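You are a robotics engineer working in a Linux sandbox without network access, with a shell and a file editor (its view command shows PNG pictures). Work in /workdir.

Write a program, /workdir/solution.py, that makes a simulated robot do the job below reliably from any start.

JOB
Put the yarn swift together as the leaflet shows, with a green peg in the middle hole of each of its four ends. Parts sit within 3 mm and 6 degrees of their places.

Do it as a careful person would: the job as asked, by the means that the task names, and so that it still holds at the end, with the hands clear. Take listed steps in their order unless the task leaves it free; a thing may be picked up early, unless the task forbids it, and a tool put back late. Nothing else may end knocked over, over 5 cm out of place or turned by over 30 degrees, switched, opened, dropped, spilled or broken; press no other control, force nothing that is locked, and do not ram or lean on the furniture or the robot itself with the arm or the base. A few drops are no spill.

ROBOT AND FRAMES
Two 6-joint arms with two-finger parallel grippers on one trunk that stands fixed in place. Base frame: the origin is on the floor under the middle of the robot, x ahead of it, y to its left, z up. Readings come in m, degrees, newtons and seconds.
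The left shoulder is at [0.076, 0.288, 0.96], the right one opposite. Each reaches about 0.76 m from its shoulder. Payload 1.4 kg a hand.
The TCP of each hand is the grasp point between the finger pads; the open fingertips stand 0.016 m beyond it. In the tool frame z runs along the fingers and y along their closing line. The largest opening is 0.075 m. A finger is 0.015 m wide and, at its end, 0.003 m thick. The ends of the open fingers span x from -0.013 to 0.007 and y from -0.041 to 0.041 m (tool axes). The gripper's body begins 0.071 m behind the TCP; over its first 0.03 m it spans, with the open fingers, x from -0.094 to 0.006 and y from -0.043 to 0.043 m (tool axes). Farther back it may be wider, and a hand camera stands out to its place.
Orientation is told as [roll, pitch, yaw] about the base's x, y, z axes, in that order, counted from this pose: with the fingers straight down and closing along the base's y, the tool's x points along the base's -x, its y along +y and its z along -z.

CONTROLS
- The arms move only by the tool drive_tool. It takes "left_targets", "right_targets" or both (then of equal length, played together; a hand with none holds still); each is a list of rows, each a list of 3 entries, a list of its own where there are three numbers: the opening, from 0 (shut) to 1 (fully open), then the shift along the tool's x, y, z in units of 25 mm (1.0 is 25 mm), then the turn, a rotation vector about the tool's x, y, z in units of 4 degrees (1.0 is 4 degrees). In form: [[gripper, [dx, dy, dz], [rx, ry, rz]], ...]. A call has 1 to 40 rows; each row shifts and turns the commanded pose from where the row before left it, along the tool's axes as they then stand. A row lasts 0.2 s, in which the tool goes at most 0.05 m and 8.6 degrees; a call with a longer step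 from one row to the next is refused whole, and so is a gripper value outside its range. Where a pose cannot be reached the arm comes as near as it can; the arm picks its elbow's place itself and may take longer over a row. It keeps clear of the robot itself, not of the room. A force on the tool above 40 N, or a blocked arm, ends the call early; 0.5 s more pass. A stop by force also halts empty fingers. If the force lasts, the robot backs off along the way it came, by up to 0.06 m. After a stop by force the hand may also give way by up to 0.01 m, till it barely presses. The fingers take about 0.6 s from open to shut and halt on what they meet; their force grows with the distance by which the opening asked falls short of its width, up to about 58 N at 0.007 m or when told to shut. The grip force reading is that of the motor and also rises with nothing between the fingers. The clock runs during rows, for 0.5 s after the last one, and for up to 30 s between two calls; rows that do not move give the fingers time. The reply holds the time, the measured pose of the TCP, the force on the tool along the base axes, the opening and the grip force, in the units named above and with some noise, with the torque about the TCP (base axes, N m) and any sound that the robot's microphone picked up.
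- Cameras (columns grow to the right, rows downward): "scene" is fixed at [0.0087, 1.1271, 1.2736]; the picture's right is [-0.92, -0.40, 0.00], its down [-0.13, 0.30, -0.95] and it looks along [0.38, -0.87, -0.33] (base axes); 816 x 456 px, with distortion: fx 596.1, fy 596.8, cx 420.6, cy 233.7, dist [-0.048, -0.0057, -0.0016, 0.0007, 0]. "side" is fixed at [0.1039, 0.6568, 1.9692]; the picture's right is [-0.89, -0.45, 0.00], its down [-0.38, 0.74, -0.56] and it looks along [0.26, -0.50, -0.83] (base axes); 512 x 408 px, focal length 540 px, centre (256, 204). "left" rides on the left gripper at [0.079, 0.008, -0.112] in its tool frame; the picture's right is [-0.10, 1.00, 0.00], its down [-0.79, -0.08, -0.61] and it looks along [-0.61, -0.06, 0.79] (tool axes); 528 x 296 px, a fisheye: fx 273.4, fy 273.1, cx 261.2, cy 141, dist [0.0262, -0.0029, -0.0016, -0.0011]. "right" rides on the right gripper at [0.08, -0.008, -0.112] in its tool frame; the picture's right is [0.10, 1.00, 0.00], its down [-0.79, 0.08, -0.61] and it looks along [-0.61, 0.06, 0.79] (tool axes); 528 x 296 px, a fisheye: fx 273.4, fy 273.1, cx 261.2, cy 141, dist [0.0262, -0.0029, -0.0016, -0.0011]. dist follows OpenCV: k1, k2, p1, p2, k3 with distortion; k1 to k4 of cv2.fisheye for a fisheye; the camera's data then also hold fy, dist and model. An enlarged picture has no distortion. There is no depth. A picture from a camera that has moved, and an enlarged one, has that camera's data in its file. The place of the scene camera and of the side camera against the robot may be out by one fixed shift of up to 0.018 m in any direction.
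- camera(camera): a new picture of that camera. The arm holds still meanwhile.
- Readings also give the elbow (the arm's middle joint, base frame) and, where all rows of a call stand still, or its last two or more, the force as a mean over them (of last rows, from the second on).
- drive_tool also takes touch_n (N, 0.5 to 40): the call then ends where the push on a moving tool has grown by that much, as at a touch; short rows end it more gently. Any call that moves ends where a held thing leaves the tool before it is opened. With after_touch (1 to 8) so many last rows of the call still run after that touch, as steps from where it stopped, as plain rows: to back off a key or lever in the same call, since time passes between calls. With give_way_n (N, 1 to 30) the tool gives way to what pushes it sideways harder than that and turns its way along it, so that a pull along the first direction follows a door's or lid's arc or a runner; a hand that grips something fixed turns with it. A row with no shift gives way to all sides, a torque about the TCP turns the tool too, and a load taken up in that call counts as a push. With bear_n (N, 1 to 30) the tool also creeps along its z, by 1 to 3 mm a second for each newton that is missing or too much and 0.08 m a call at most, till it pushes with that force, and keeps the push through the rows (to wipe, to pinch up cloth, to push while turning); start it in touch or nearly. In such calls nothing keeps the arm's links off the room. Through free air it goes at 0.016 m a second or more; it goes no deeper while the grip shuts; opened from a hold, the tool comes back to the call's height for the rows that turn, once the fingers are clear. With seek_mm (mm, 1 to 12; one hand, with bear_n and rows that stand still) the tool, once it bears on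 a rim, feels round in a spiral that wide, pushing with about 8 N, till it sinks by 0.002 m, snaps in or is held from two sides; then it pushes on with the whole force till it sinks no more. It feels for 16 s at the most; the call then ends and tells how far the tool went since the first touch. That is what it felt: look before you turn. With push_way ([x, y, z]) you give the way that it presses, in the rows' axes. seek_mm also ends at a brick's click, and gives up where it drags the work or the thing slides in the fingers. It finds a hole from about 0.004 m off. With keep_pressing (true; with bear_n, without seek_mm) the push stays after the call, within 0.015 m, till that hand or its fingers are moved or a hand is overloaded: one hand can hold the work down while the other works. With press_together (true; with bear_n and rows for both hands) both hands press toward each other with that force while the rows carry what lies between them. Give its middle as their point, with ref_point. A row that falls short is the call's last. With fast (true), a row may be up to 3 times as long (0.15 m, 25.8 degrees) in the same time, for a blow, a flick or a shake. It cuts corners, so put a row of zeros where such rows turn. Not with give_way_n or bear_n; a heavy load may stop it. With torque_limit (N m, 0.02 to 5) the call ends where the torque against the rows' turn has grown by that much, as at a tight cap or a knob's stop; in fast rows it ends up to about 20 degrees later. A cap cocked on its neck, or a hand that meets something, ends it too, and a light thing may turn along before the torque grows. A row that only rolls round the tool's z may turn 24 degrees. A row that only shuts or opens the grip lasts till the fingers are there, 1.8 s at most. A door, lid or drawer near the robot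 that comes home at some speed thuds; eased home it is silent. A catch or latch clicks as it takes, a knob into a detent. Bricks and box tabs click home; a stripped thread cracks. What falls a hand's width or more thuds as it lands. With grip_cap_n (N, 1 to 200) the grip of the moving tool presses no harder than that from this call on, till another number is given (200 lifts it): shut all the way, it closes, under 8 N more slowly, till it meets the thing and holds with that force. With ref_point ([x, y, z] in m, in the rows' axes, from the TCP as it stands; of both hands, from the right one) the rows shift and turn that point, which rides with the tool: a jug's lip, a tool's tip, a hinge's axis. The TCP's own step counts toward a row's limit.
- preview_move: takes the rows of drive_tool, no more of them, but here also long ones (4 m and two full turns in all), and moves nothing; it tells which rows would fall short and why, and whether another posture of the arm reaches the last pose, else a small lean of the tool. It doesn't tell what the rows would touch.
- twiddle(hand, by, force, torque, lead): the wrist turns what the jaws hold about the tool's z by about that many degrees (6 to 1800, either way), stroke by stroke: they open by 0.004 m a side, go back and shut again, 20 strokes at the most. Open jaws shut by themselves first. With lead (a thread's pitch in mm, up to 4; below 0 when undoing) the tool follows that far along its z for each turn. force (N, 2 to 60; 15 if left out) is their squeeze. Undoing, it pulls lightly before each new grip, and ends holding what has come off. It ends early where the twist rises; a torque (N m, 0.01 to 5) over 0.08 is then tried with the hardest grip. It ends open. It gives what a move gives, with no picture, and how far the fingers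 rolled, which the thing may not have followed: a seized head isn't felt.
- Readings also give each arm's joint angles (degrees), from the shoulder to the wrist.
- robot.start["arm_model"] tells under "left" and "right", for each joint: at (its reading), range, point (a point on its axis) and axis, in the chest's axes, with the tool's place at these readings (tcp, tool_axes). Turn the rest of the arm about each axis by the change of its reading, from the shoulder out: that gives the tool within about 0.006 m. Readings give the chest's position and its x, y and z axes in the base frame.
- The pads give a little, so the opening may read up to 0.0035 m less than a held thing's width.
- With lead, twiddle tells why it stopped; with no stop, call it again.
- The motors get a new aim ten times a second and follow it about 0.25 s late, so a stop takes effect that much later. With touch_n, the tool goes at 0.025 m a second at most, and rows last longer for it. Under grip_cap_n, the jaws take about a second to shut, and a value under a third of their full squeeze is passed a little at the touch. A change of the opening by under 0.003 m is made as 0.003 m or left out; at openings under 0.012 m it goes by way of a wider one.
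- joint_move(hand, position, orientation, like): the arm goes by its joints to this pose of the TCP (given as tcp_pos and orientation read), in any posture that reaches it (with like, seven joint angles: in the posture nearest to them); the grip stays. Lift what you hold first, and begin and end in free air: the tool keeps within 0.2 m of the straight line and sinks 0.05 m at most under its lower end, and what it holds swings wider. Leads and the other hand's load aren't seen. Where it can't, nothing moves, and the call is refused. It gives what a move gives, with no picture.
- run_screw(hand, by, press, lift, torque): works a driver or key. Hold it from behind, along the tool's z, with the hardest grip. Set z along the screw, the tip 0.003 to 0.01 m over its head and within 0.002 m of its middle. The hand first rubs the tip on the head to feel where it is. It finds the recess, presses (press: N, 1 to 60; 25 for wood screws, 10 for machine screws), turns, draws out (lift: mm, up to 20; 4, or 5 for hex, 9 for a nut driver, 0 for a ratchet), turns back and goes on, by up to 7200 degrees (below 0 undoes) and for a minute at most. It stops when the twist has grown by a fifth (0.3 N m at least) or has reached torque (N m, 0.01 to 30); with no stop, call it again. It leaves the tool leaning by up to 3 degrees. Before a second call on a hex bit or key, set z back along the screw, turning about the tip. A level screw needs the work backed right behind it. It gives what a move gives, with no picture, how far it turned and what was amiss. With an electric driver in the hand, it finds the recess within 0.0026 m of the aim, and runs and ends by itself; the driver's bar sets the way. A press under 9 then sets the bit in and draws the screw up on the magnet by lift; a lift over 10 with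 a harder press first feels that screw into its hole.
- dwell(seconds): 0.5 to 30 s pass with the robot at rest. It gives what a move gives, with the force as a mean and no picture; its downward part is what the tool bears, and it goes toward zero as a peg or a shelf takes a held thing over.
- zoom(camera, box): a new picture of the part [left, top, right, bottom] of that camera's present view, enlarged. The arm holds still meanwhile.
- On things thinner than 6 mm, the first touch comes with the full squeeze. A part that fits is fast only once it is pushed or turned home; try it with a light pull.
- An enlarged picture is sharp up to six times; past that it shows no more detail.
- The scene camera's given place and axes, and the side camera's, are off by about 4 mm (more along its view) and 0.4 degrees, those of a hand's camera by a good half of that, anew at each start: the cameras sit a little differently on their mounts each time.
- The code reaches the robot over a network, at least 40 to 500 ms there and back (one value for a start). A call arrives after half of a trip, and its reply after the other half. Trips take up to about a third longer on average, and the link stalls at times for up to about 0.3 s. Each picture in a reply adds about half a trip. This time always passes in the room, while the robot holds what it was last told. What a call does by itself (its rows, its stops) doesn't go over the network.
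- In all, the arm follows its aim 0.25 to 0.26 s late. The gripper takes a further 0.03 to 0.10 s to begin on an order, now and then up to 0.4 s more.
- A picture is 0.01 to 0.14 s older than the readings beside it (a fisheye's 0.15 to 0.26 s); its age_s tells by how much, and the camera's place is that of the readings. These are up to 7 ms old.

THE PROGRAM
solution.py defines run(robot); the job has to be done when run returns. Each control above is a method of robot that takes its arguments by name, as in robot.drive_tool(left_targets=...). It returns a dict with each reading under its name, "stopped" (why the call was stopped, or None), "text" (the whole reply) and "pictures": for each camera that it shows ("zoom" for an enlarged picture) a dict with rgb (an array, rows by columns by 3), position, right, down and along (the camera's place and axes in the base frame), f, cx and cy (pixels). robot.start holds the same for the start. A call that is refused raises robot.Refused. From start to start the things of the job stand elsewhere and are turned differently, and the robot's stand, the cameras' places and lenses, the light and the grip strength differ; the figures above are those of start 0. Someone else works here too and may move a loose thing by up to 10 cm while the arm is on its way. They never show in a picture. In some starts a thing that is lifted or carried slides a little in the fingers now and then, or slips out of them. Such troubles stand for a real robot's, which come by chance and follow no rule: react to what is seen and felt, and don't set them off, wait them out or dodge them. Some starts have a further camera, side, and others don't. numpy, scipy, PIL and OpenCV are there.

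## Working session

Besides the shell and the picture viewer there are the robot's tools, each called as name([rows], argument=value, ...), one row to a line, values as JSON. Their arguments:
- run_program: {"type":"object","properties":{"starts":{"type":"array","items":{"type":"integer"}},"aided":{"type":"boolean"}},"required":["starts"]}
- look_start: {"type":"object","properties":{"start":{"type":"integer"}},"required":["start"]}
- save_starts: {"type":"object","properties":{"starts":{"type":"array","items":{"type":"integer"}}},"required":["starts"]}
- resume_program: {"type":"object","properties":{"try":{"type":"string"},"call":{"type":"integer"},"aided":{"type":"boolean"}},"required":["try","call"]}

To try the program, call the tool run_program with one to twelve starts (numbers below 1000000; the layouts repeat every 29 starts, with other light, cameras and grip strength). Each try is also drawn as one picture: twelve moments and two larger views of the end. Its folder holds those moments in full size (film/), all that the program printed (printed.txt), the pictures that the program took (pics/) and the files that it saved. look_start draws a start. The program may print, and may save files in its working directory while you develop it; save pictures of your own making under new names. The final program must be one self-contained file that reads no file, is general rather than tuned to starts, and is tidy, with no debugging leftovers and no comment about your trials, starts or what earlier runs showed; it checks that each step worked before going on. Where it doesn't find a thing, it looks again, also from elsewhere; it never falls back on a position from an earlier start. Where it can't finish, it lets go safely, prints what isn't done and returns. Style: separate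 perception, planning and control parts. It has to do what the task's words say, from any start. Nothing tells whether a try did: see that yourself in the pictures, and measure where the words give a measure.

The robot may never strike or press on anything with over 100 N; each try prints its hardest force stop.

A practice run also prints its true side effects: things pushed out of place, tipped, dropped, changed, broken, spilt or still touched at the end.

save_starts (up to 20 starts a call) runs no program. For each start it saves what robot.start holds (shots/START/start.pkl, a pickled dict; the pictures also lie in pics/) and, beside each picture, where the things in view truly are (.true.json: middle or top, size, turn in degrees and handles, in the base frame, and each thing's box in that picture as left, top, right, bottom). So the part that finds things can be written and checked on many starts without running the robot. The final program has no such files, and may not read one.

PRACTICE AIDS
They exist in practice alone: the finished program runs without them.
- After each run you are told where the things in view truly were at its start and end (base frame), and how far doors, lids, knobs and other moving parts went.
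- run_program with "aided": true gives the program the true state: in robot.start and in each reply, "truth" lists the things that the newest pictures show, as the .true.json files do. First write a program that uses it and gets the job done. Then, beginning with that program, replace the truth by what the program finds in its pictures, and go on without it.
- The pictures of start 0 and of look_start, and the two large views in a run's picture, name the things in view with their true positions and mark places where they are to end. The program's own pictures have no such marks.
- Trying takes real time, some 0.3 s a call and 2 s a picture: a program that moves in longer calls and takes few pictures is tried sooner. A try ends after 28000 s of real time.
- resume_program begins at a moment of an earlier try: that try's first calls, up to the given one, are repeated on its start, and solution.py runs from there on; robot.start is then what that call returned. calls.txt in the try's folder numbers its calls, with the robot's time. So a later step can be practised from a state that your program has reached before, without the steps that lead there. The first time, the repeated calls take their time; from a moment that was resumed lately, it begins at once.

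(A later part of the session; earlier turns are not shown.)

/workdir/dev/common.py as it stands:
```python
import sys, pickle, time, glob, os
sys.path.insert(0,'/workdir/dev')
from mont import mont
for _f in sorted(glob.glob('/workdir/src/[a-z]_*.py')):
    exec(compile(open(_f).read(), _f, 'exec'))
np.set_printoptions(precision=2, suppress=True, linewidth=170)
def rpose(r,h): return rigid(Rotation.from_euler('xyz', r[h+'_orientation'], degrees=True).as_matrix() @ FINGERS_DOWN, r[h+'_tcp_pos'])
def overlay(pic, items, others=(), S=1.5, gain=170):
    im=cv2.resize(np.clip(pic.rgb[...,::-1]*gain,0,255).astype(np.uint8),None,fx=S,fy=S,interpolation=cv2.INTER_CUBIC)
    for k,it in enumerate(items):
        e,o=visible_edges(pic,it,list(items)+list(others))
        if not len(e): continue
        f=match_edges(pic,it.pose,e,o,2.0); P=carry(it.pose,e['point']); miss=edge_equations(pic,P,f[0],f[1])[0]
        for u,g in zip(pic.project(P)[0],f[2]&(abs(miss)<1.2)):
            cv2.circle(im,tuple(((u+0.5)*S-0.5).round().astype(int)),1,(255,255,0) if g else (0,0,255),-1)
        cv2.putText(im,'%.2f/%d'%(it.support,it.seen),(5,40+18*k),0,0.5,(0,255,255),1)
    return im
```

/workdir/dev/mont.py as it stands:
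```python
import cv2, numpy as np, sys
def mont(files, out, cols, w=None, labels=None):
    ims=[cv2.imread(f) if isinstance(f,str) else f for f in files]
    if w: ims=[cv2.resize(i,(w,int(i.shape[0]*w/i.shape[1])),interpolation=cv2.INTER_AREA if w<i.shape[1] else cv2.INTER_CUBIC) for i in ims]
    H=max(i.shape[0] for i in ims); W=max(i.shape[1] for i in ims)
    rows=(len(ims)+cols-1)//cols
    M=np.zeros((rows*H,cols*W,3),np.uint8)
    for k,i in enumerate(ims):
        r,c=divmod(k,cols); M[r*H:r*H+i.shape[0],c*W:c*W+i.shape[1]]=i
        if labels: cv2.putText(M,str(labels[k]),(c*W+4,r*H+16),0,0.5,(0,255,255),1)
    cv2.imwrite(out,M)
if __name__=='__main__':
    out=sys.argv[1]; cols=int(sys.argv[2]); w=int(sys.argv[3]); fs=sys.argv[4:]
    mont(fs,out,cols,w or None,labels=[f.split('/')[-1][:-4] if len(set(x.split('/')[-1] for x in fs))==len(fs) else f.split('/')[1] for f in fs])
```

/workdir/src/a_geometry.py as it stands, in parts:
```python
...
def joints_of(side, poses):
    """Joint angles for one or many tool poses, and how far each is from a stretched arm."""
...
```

```bash
cd /workdir; cat > dev/t6.py <<'E'
from common import *
rec=pickle.load(open(sys.argv[1],'rb'))
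for tag,A,T,F,t,st,txt in rec:
    print('%-6s %5.1f'%(tag,t),'aim',' '.join('%6.1f'%v for v in A[:3,3]*1000),'| err',' '.join('%5.1f'%v for v in (T[:3,3]-A[:3,3])*1000),'| dq',' '.join('%5.2f'%v for v in joints_of('left',T)[0]-joints_of('left',A)[0]),'|',F,st or '')
print([r[-1] for r in rec if r[0]=='touch'][0])
E
python3 dev/t6.py $(ls -d runs/*_start0 | tail -1)/rec.pkl
```

```text
go       5.5 aim  400.0   70.0  880.0 | err  -0.1  -1.1   2.5 | dq -0.06 -0.09 -0.46  0.52 -0.14  0.15 | [-0.7, -0.5, 0.7] 
still    6.8 aim  400.0   70.0  880.0 | err  -0.1  -1.1   2.6 | dq -0.06 -0.10 -0.47  0.54 -0.14  0.15 | [-0.7, 0.9, -0.2] 
still    8.1 aim  400.0   70.0  880.0 | err  -0.1  -1.1   2.5 | dq -0.06 -0.09 -0.46  0.52 -0.14  0.15 | [-0.5, -0.2, 0.3] 
still    9.3 aim  400.0   70.0  880.0 | err  -0.1  -1.0   2.5 | dq -0.05 -0.10 -0.44  0.51 -0.14  0.14 | [-0.5, 0.6, 1.3] 
x       10.4 aim  401.0   70.0  880.0 | err  -1.1  -1.0   2.5 | dq -0.13 -0.27 -0.19  0.44 -0.12  0.22 | [-0.9, 0.7, 0.9] 
x       11.5 aim  402.0   70.0  880.0 | err  -1.2   0.4   1.2 | dq -0.00 -0.27  0.10  0.26 -0.09  0.10 | [-1.2, 0.4, 0.8] 
x       12.6 aim  403.0   70.0  880.0 | err  -0.9  -0.2   1.1 | dq -0.06 -0.22  0.06  0.15 -0.04  0.15 | [-1.2, 1.3, 1.0] 
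x       13.7 aim  404.0   70.0  880.0 | err  -0.6  -0.7   0.6 | dq -0.10 -0.08 -0.03  0.10 -0.03  0.18 | [-2.2, 1.5, 0.9] 
x       14.7 aim  405.0   70.0  880.0 | err   0.0  -1.5   0.7 | dq -0.15  0.03 -0.20  0.07  0.01  0.23 | [-1.2, 0.2, -0.2] 
x       15.8 aim  404.0   70.0  880.0 | err   0.9  -1.6   0.7 | dq -0.09  0.20 -0.45  0.14 -0.01  0.17 | [0.3, -0.2, 0.4] 
x       16.9 aim  403.0   70.0  880.0 | err   0.4  -0.6  -1.0 | dq -0.02  0.37 -0.34  0.17 -0.04  0.03 | [1.0, -0.2, -0.3] 
x       18.0 aim  402.0   70.0  880.0 | err  -0.2  -0.1  -1.3 | dq  0.01  0.39 -0.32  0.33 -0.10  0.02 | [1.7, -0.6, 0.4] 
x       19.0 aim  401.0   70.0  880.0 | err   0.3   0.4  -1.9 | dq  0.11  0.46 -0.28  0.21 -0.10  0.02 | [2.4, -2.7, 0.5] 
x       20.1 aim  400.0   70.0  880.0 | err   0.0  -0.0  -2.2 | dq  0.06  0.55 -0.36  0.28 -0.17 -0.11 | [1.3, -1.1, -0.1] 
x       21.2 aim  399.0   70.0  880.0 | err   0.0   0.4  -2.2 | dq  0.11  0.50 -0.28  0.26 -0.19 -0.15 | [1.3, -1.0, 0.0] 
x       22.3 aim  398.0   70.0  880.0 | err   0.3   1.1  -1.9 | dq  0.21  0.45 -0.27  0.29 -0.22 -0.26 | [0.2, -0.1, 0.2] 
x       23.4 aim  397.0   70.0  880.0 | err   0.0   1.0  -2.5 | dq  0.18  0.45 -0.14  0.16 -0.18 -0.12 | [0.6, 0.0, -0.4] 
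x       24.4 aim  396.0   70.0  880.0 | err   0.3   1.6  -2.5 | dq  0.27  0.43 -0.10  0.14 -0.21 -0.22 | [1.4, -0.9, 0.3] 
x       25.5 aim  397.0   70.0  880.0 | err  -0.6   1.7  -2.5 | dq  0.21  0.27  0.13  0.07 -0.19 -0.16 | [-0.7, -0.5, -0.4] 
x       26.6 aim  398.0   70.0  880.0 | err  -0.9   1.2  -1.5 | dq  0.10  0.05  0.24 -0.01 -0.11 -0.07 | [-0.6, 0.9, -0.6] 
x       27.7 aim  399.0   70.0  880.0 | err  -0.4   0.5  -0.1 | dq  0.08 -0.06  0.10  0.03 -0.15 -0.07 | [0.6, -0.1, 0.1] 
x       28.8 aim  400.0   70.0  880.0 | err  -0.3   0.4   0.9 | dq  0.06 -0.18  0.05  0.11 -0.08  0.04 | [-1.6, 0.3, -0.7] 
y       29.9 aim  400.0   71.0  880.0 | err   0.0  -0.1   0.7 | dq  0.02 -0.05 -0.09  0.12 -0.07  0.07 | [-0.2, 0.2, 0.7] 
y       30.9 aim  400.0   72.0  880.0 | err  -0.1  -0.8   0.5 | dq -0.06  0.11 -0.29  0.27 -0.07  0.15 | [-0.1, -0.8, -0.1] 
y       32.0 aim  400.0   73.0  880.0 | err  -1.3  -0.5  -1.5 | dq -0.14  0.18  0.04  0.09  0.01  0.25 | [-1.3, 0.8, -0.8] 
y       33.1 aim  400.0   74.0  880.0 | err  -1.2  -1.0  -1.5 | dq -0.19  0.26 -0.07  0.13  0.03  0.30 | [0.9, -1.1, 0.7] 
y       34.2 aim  400.0   75.0  880.0 | err  -1.0  -1.0  -1.6 | dq -0.16  0.38 -0.24  0.27 -0.01  0.28 | [0.6, -0.2, -0.7] 
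y       35.3 aim  400.0   74.0  880.0 | err  -0.8  -0.2  -1.2 | dq -0.06  0.21 -0.07  0.17 -0.02  0.18 | [-0.3, 0.2, -0.6] 
y       36.4 aim  400.0   73.0  880.0 | err  -1.1   0.2  -1.2 | dq -0.03  0.11  0.08  0.11 -0.06  0.06 | [0.2, 0.7, 0.0] 
y       37.4 aim  400.0   72.0  880.0 | err  -1.2   1.0  -1.2 | dq  0.05 -0.00  0.24  0.05 -0.09 -0.03 | [-0.3, -0.8, 0.7] 
y       38.5 aim  400.0   71.0  880.0 | err  -0.9   1.4  -0.9 | dq  0.12 -0.10  0.33 -0.04 -0.09 -0.09 | [-0.8, 0.1, -0.8] 
y       39.6 aim  400.0   70.0  880.0 | err  -0.6   1.2  -0.2 | dq  0.15 -0.17  0.29 -0.05 -0.17 -0.13 | [0.2, -0.5, -0.5] 
y       40.7 aim  400.0   69.0  880.0 | err   0.4   1.5   0.8 | dq  0.25 -0.19  0.09  0.06 -0.18 -0.24 | [-0.4, 0.4, -0.8] 
y       41.8 aim  400.0   68.0  880.0 | err   0.5   1.1   0.8 | dq  0.20 -0.20  0.13 -0.06 -0.14 -0.20 | [-1.5, 1.9, -0.6] 
y       42.8 aim  400.0   67.0  880.0 | err   0.3   1.6   0.5 | dq  0.28 -0.30  0.34 -0.21 -0.26 -0.28 | [-0.4, 0.6, 0.5] 
y       43.9 aim  400.0   66.0  880.0 | err   0.4   1.0   0.4 | dq  0.22 -0.20  0.23 -0.19 -0.24 -0.22 | [-0.4, 1.0, 0.0] 
y       45.0 aim  400.0   67.0  880.0 | err   0.2   0.4   0.5 | dq  0.14 -0.09  0.02  0.01 -0.24 -0.14 | [-0.3, 1.1, 0.2] 
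y       46.1 aim  400.0   68.0  880.0 | err   0.3  -0.5   0.5 | dq  0.05  0.03 -0.16  0.08 -0.21 -0.05 | [-0.1, 0.3, -0.2] 
y       47.1 aim  400.0   69.0  880.0 | err   0.2  -1.1   0.2 | dq -0.03  0.19 -0.34  0.21 -0.18  0.12 | [0.3, -0.3, 0.3] 
y       48.2 aim  400.0   70.0  880.0 | err   0.2  -1.2  -0.2 | dq -0.04  0.23 -0.30  0.13 -0.17  0.14 | [0.1, -0.4, 1.3] 
z       49.3 aim  400.0   70.0  881.0 | err   0.0  -1.1  -1.1 | dq -0.08  0.27 -0.15 -0.03 -0.06  0.18 | [0.7, -0.4, -0.7] 
z       50.4 aim  400.0   70.0  882.0 | err   0.0  -0.6  -2.0 | dq -0.00  0.43 -0.20  0.05 -0.14  0.12 | [1.2, -0.9, -1.2] 
z       51.5 aim  400.0   70.0  883.0 | err  -0.2  -1.0  -3.1 | dq -0.07  0.52 -0.06 -0.17 -0.11  0.18 | [0.2, -0.7, -0.5] 
z       52.6 aim  400.0   70.0  884.0 | err  -0.3  -0.6  -3.7 | dq -0.02  0.57 -0.01 -0.18 -0.15  0.14 | [-0.6, 0.3, 0.4] 
z       53.7 aim  400.0   70.0  885.0 | err  -1.1  -0.6  -3.5 | dq -0.11  0.52 -0.00 -0.02 -0.08  0.14 | [0.1, -0.5, -0.9] 
z       54.7 aim  400.0   70.0  884.0 | err  -0.7  -0.5  -2.6 | dq -0.04  0.42 -0.05  0.01 -0.15  0.16 | [0.5, -0.3, -1.1] 
z       55.8 aim  400.0   70.0  883.0 | err  -0.3  -0.7  -1.6 | dq -0.03  0.44 -0.33  0.26 -0.15  0.15 | [0.9, 0.2, 0.0] 
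z       56.9 aim  400.0   70.0  882.0 | err  -0.5  -1.0  -1.3 | dq -0.09  0.34 -0.24  0.17 -0.14  0.11 | [0.6, -1.0, 1.2] 
z       58.0 aim  400.0   70.0  881.0 | err  -0.7  -0.8  -0.8 | dq -0.08  0.25 -0.22  0.25 -0.14  0.10 | [2.1, -0.5, 0.0] 
z       59.1 aim  400.0   70.0  880.0 | err  -0.2  -0.7   0.2 | dq -0.04  0.18 -0.34  0.34 -0.10  0.15 | [0.8, -0.2, 0.4] 
z       60.1 aim  400.0   70.0  879.0 | err   0.5  -1.1   1.2 | dq -0.04  0.20 -0.59  0.48 -0.07  0.14 | [0.1, -0.8, -0.3] 
z       61.2 aim  400.0   70.0  878.0 | err   0.4  -1.1   2.1 | dq -0.05  0.12 -0.69  0.66 -0.07  0.15 | [0.8, -0.4, -0.1] 
z       62.3 aim  400.0   70.0  877.0 | err   0.7  -1.4   2.8 | dq -0.03  0.05 -0.74  0.64 -0.18  0.02 | [0.0, -0.1, -0.5] 
z       63.4 aim  400.0   70.0  876.0 | err   0.0  -0.9   2.3 | dq -0.07 -0.07 -0.44  0.50 -0.07  0.06 | [0.6, 0.3, -0.1] 
z       64.5 aim  400.0   70.0  877.0 | err  -0.1  -1.1   1.4 | dq -0.10 -0.00 -0.33  0.32 -0.06  0.09 | [-0.1, -0.5, 0.7] 
z       65.5 aim  400.0   70.0  878.0 | err  -0.1  -1.1   0.3 | dq -0.10  0.07 -0.18  0.09 -0.06  0.09 | [-0.4, -1.1, -0.8] 
z       66.6 aim  400.0   70.0  879.0 | err  -0.8  -0.7  -0.8 | dq -0.09  0.14 -0.05  0.08 -0.12  0.10 | [-0.4, -0.1, -0.5] 
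z       67.7 aim  400.0   70.0  880.0 | err  -0.8  -0.7  -1.7 | dq -0.09  0.20  0.08 -0.10 -0.12  0.10 | [0.4, 0.2, -1.0] 
step    68.8 aim  410.0   70.0  880.0 | err  -0.1  -1.6   0.5 | dq -0.15 -0.14  0.14 -0.32 -0.04  0.21 | [-1.3, 0.6, 0.0] 
dither  70.9 aim  410.0   70.0  880.0 | err   0.4  -0.1   0.7 | dq  0.06  0.02 -0.19  0.15 -0.08  0.04 | [-0.4, -0.1, -0.3] 
step    71.9 aim  400.0   70.0  880.0 | err   0.0   1.2  -2.2 | dq  0.25  0.47 -0.25  0.32 -0.32 -0.19 | [1.0, -0.2, 0.0] 
dither  74.0 aim  400.0   70.0  880.0 | err  -0.4   0.4  -2.1 | dq  0.10  0.33 -0.04  0.08 -0.19  0.04 | [0.0, -0.7, -0.3] 
step    75.1 aim  400.0   80.0  880.0 | err  -0.4   0.6  -2.3 | dq  0.05  0.44 -0.17  0.24 -0.03 -0.01 | [0.4, 0.0, -0.3] 
dither  77.2 aim  400.0   80.0  880.0 | err  -0.5   0.1  -1.4 | dq  0.05  0.30 -0.16  0.23 -0.20 -0.02 | [0.7, -0.3, -0.4] 
step    78.3 aim  400.0   70.0  880.0 | err  -0.2   0.5   1.9 | dq  0.16 -0.28 -0.03  0.24 -0.31 -0.06 | [-0.4, 1.3, 0.3] 
dither  80.3 aim  400.0   70.0  880.0 | err  -0.8  -0.5   0.9 | dq -0.00 -0.20  0.09  0.04 -0.29 -0.00 | [0.6, -0.3, -0.4] 
step    81.4 aim  400.0   70.0  890.0 | err  -2.0   1.1  -4.1 | dq  0.07  0.24  0.52 -0.21 -0.26 -0.02 | [0.0, -0.3, -0.5] 
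dither  83.5 aim  400.0   70.0  890.0 | err  -1.3   0.2  -2.7 | dq  0.01  0.31  0.12  0.05 -0.19  0.13 | [1.0, -0.1, -0.4] 
step    84.6 aim  400.0   70.0  880.0 | err  -0.1  -0.7   2.5 | dq  0.00 -0.32 -0.09  0.15 -0.21  0.07 | [-0.5, -0.2, 0.8] 
dither  86.7 aim  400.0   70.0  880.0 | err  -0.6  -0.4   0.8 | dq -0.02 -0.15  0.03  0.07 -0.19  0.01 | [-0.5, -0.5, 0.8] 
go      89.1 aim  360.0   80.0  790.0 | err  -0.2   0.6   3.0 | dq  0.22 -0.65  0.21  0.22 -0.43 -0.23 | [0.8, 0.6, 0.0] 
down    90.2 aim  360.0   80.0  787.0 | err  -0.3  -0.2   3.1 | dq  0.11 -0.60  0.09  0.29 -0.39 -0.12 | [0.3, 0.7, 1.0] 
down    91.4 aim  360.0   80.0  784.0 | err  -0.7  -0.9   2.7 | dq -0.02 -0.53  0.09  0.23 -0.35 -0.00 | [-1.4, 2.4, 1.0] 
down    92.5 aim  360.0   80.0  781.0 | err  -0.3  -0.6   3.1 | dq  0.10 -0.59  0.07  0.28 -0.45 -0.02 | [-0.4, 0.5, 0.6] 
down    93.6 aim  360.0   80.0  778.0 | err  -0.3  -0.4   2.9 | dq  0.09 -0.51 -0.02  0.42 -0.38 -0.00 | [0.0, 0.3, 0.1] 
down    94.7 aim  360.0   80.0  775.0 | err  -0.9  -0.5   2.9 | dq  0.01 -0.64  0.22  0.21 -0.36 -0.03 | [0.8, 0.0, 0.9] 
down    95.7 aim  360.0   80.0  772.0 | err  -0.4  -0.8   2.5 | dq  0.02 -0.48  0.08  0.20 -0.33  0.06 | [0.5, 0.7, 0.5] 
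down    96.8 aim  360.0   80.0  769.0 | err   0.2  -1.2   3.1 | dq  0.06 -0.54  0.01  0.20 -0.41  0.01 | [0.1, 0.2, 1.2] 
down    97.9 aim  360.0   80.0  766.0 | err  -0.6  -1.0   2.4 | dq -0.01 -0.43 -0.00  0.32 -0.38 -0.00 | [0.4, -0.8, 1.2] 
down    99.0 aim  360.0   80.0  763.0 | err  -0.6  -1.1   1.7 | dq -0.02 -0.31  0.01  0.19 -0.38  0.01 | [0.2, -0.1, -0.4] 
down   100.0 aim  360.0   80.0  760.0 | err  -0.8  -1.0   2.6 | dq -0.05 -0.54  0.15  0.19 -0.31  0.12 | [-0.2, -0.7, 1.2] 
down   101.1 aim  360.0   80.0  757.0 | err  -0.6  -0.7   3.4 | dq  0.01 -0.68  0.14  0.34 -0.33  0.06 | [0.0, 0.6, 2.9] 
down   102.2 aim  360.0   80.0  754.0 | err  -0.7  -0.7   6.2 | dq  0.00 -1.15  0.07  0.89 -0.32  0.07 | [-1.2, 0.6, 4.1] 
down   103.3 aim  360.0   80.0  751.0 | err  -0.7  -0.7   8.9 | dq  0.00 -1.61 -0.01  1.42 -0.32  0.07 | [-1.8, 0.6, 7.0] 
down   104.4 aim  360.0   80.0  748.0 | err  -0.6  -0.7  12.1 | dq  0.01 -2.13 -0.12  2.05 -0.33  0.06 | [-2.0, 1.4, 9.0] 
down   105.5 aim  360.0   80.0  745.0 | err  -0.6  -0.6  14.9 | dq  0.03 -2.62 -0.17  2.59 -0.33  0.05 | [-3.6, 1.9, 10.3] 
down   106.5 aim  360.0   80.0  742.0 | err  -0.7  -0.7  17.6 | dq  0.00 -3.09 -0.22  3.11 -0.32  0.07 | [-3.2, 1.8, 13.5] 
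down   107.6 aim  360.0   80.0  739.0 | err  -0.6  -0.8  20.3 | dq  0.01 -3.49 -0.42  3.80 -0.36  0.07 | [-4.4, 2.4, 13.4] 
down   108.7 aim  360.0   80.0  736.0 | err  -0.5  -0.6  23.1 | dq  0.05 -3.99 -0.45  4.33 -0.37  0.04 | [-4.7, 3.0, 16.7] 
down   109.8 aim  360.0   80.0  733.0 | err  -0.6  -0.7  25.8 | dq  0.03 -4.47 -0.48  4.84 -0.36  0.06 | [-5.2, 3.6, 18.7] 
down   110.8 aim  360.0   80.0  730.0 | err  -0.7  -0.7  28.2 | dq  0.02 -4.91 -0.47  5.28 -0.36  0.07 | [-6.6, 4.0, 20.8] 
up     112.5 aim  360.0   80.0  790.0 | err  -2.4  -0.1  -2.6 | dq -0.07  0.19  0.42 -0.40 -0.35  0.09 | [0.7, 0.1, 0.5] 
touch  115.8 aim  360.0   80.0  730.0 | err  -0.4  -1.5  30.7 | dq -0.07 -5.26 -0.64  5.70 -0.33  0.04 | [0.3, 0.0, 0.9] stopped in row 13 (left hand): the force on the tool changed by as much as was asked; the commanded pose now lies on the row's line, as far along as the tool got
still  117.1 aim  360.0   80.0  730.0 | err  -0.2  -1.2  30.6 | dq -0.01 -5.25 -0.63  5.67 -0.35 -0.01 | [1.0, -0.1, 0.8] 
up     118.4 aim  360.0   80.0  740.0 | err  -1.7   0.5  27.1 | dq  0.06 -4.71 -0.50  5.32 -0.36 -0.05 | [0.9, 0.0, -0.1] 
up     119.6 aim  360.0   80.0  750.0 | err  -2.1   0.7  27.3 | dq  0.02 -4.60 -0.78  5.60 -0.31 -0.09 | [0.7, -0.6, -0.7] 
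up     120.9 aim  360.0   80.0  790.0 | err  -3.0   1.5  26.0 | dq  0.07 -3.85 -1.53  5.79 -0.38 -0.12 | [1.2, 0.4, -1.5] 
time_s: 115.8
left_tcp_pos: [0.3596, 0.0785, 0.7607]
left_orientation: [-0.4, -20.1, -20.0]
left_force: [0.3, 0.0, 0.9]
left_wrist_torque: [0.0, 0.02, 0.0]
left_gripper_width: 0.0
left_grasp_force: 44.4
left_joint angles: [37.0, 31.7, 0.0, 118.5, 10.5, 95.4, 16.0]
left_elbow: [0.1868, 0.204, 1.1851]
right_tcp_pos: [0.2205, -0.4003, 0.9998]
right_orientation: [-0.1, -0.1, 0.1]
right_force: [-0.1, -0.2, 0.6]
right_wrist_torque: [0.01, 0.01, 0.03]
right_gripper_width: 0.0751
right_grasp_force: 0.0
right_joint angles: [-26.1, -9.6, 0.0, 108.9, 80.7, 90.0, -26.2]
right_elbow: [0.0382, -0.289, 1.2199]
left joints allow a turn about the tool's z of: [140.0, -100.0]
chest position: [0.0001, 0.0001, 0.9601]
chest axes: [[1.0, 0.0, 0.0], [0.0, 1.0, 0.0], [0.0, 0.0, 1.0]]
stopped in row 13 (left hand): the force on the tool changed by as much as was asked; the commanded pose now lies on the row's line, as far along as the tool got
```

```bash
cd /workdir; time python3 dev/t5.py 2>&1 | head -40
```

```text
2 left 12 mount [  79.89    8.24 -110.96] [0.36 0.22 0.25]
  x [-1.09  0.86 -0.79  1.82  1.51 -0.68  0.25 -1.52 -4.83 -0.98 -0.11  0.09  0.    0.    0.  ] rms [1.02 1.44 1.43 0.31 0.33 0.1 ]
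  x [-1.1   0.9  -0.46  2.04  1.51 -0.79  0.44 -1.4  -3.26 -0.76 -0.09 -0.02 -0.08 -0.75  0.8 ] rms [0.79 1.18 1.36 0.37 0.33 0.1 ]
2 right 5 mount [  79.53   -7.75 -111.79] [0.15 0.18 0.23]
  x [ 0.48 -2.89  2.43 -6.53 -0.31 -1.75 16.61 -2.96  1.19  0.18  0.03  0.13  0.    0.    0.  ] rms [1.61 0.95 5.54 0.06 0.09 0.19]
  x [ 0.62 -3.89  0.11 -6.17 -0.35 -1.95 16.64 -3.65  0.81  0.17  0.03  0.07  3.03  1.87  2.19] rms [0.93 1.02 3.02 0.14 0.32 0.19]
10 left 12 mount [  79.47    7.48 -110.65] [0.35 0.44 0.16]
  x [-1.04  0.28 -0.09  0.63  3.19  0.62 -4.26  0.44  0.66 -0.5   0.15 -0.78  0.    0.    0.  ] rms [0.48 0.94 0.94 0.28 0.32 0.13]
  x [-1.07  0.24 -0.31  0.66  3.21  0.65 -4.31  0.48  1.08 -0.47  0.14 -0.77  0.11  0.17  0.55] rms [0.41 0.8  0.99 0.3  0.32 0.12]
10 right 10 mount [  79.4    -7.95 -111.84] [0.17 0.15 0.12]
  x [ 0.47 -1.68  1.71 -2.18 -0.95  2.46  3.11 -0.06  2.38  0.35 -0.13  0.15  0.    0.    0.  ] rms [1.09 1.08 1.8  0.11 0.14 0.1 ]
  x [ 0.47 -1.85  1.02 -2.18 -0.94  2.49  3.02 -0.19  2.52  0.31 -0.13  0.18  1.03  0.71  0.52] rms [1.09 1.12 1.33 0.09 0.14 0.1 ]
12 left 12 mount [  80.33    8.03 -110.78] [0.28 0.44 0.21]
  x [-0.17 -0.74  0.62 -1.05  0.14 -2.34  2.31  1.05 -6.21  0.71 -0.02  0.31  0.    0.    0.  ] rms [0.73 0.69 0.88 0.17 0.17 0.1 ]
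  x [-0.19 -0.94  0.29 -1.02  0.14 -2.34  2.23  1.21 -5.73  0.52 -0.02  0.29  0.61  0.34  0.77] rms [0.72 0.74 0.59 0.18 0.15 0.1 ]
[[ 0.14 -0.06  0.41 -0.04 -0.01 -0.12]
 [-0.54  0.95  0.09  0.4   0.19  0.01]
 [-1.18 -1.15 -1.41 -0.43  0.32 -0.  ]
 [-1.    0.71 -0.62  0.02  0.2   0.08]
 [ 0.88 -1.03  0.22 -0.01  0.    0.12]
 [-1.28 -0.2   0.44 -0.13  0.29  0.13]
 [ 0.6   0.02  0.37 -0.02 -0.04 -0.02]
 [-0.2  -0.39  0.09  0.07  0.09  0.03]
 [ 0.54  1.07 -0.53 -0.02  0.04 -0.05]
 [-0.01 -0.97 -0.18 -0.06  0.    0.1 ]
 [ 0.54  0.66  0.86  0.13 -0.05 -0.22]
 [ 0.32 -0.05  0.32 -0.02  0.02 -0.09]]
12 right 10 mount [  79.64   -7.68 -111.86] [0.21 0.17 0.13]
  x [-0.34 -2.25  2.67 -3.86  1.61  2.67  2.02 -0.8   1.58  0.79 -0.02 -0.22  0.    0.    0.  ] rms [1.48 2.21 3.15 0.12 0.19 0.19]
  x [-0.29 -2.71  1.72 -3.91  1.58  2.5   1.79 -0.87  1.47  0.51 -0.01 -0.34  1.42  1.08  0.77] rms [1.37 2.37 2.39 0.1  0.22 0.19]
real	0m28.724s
user	0m28.527s
sys	0m0.176s
```

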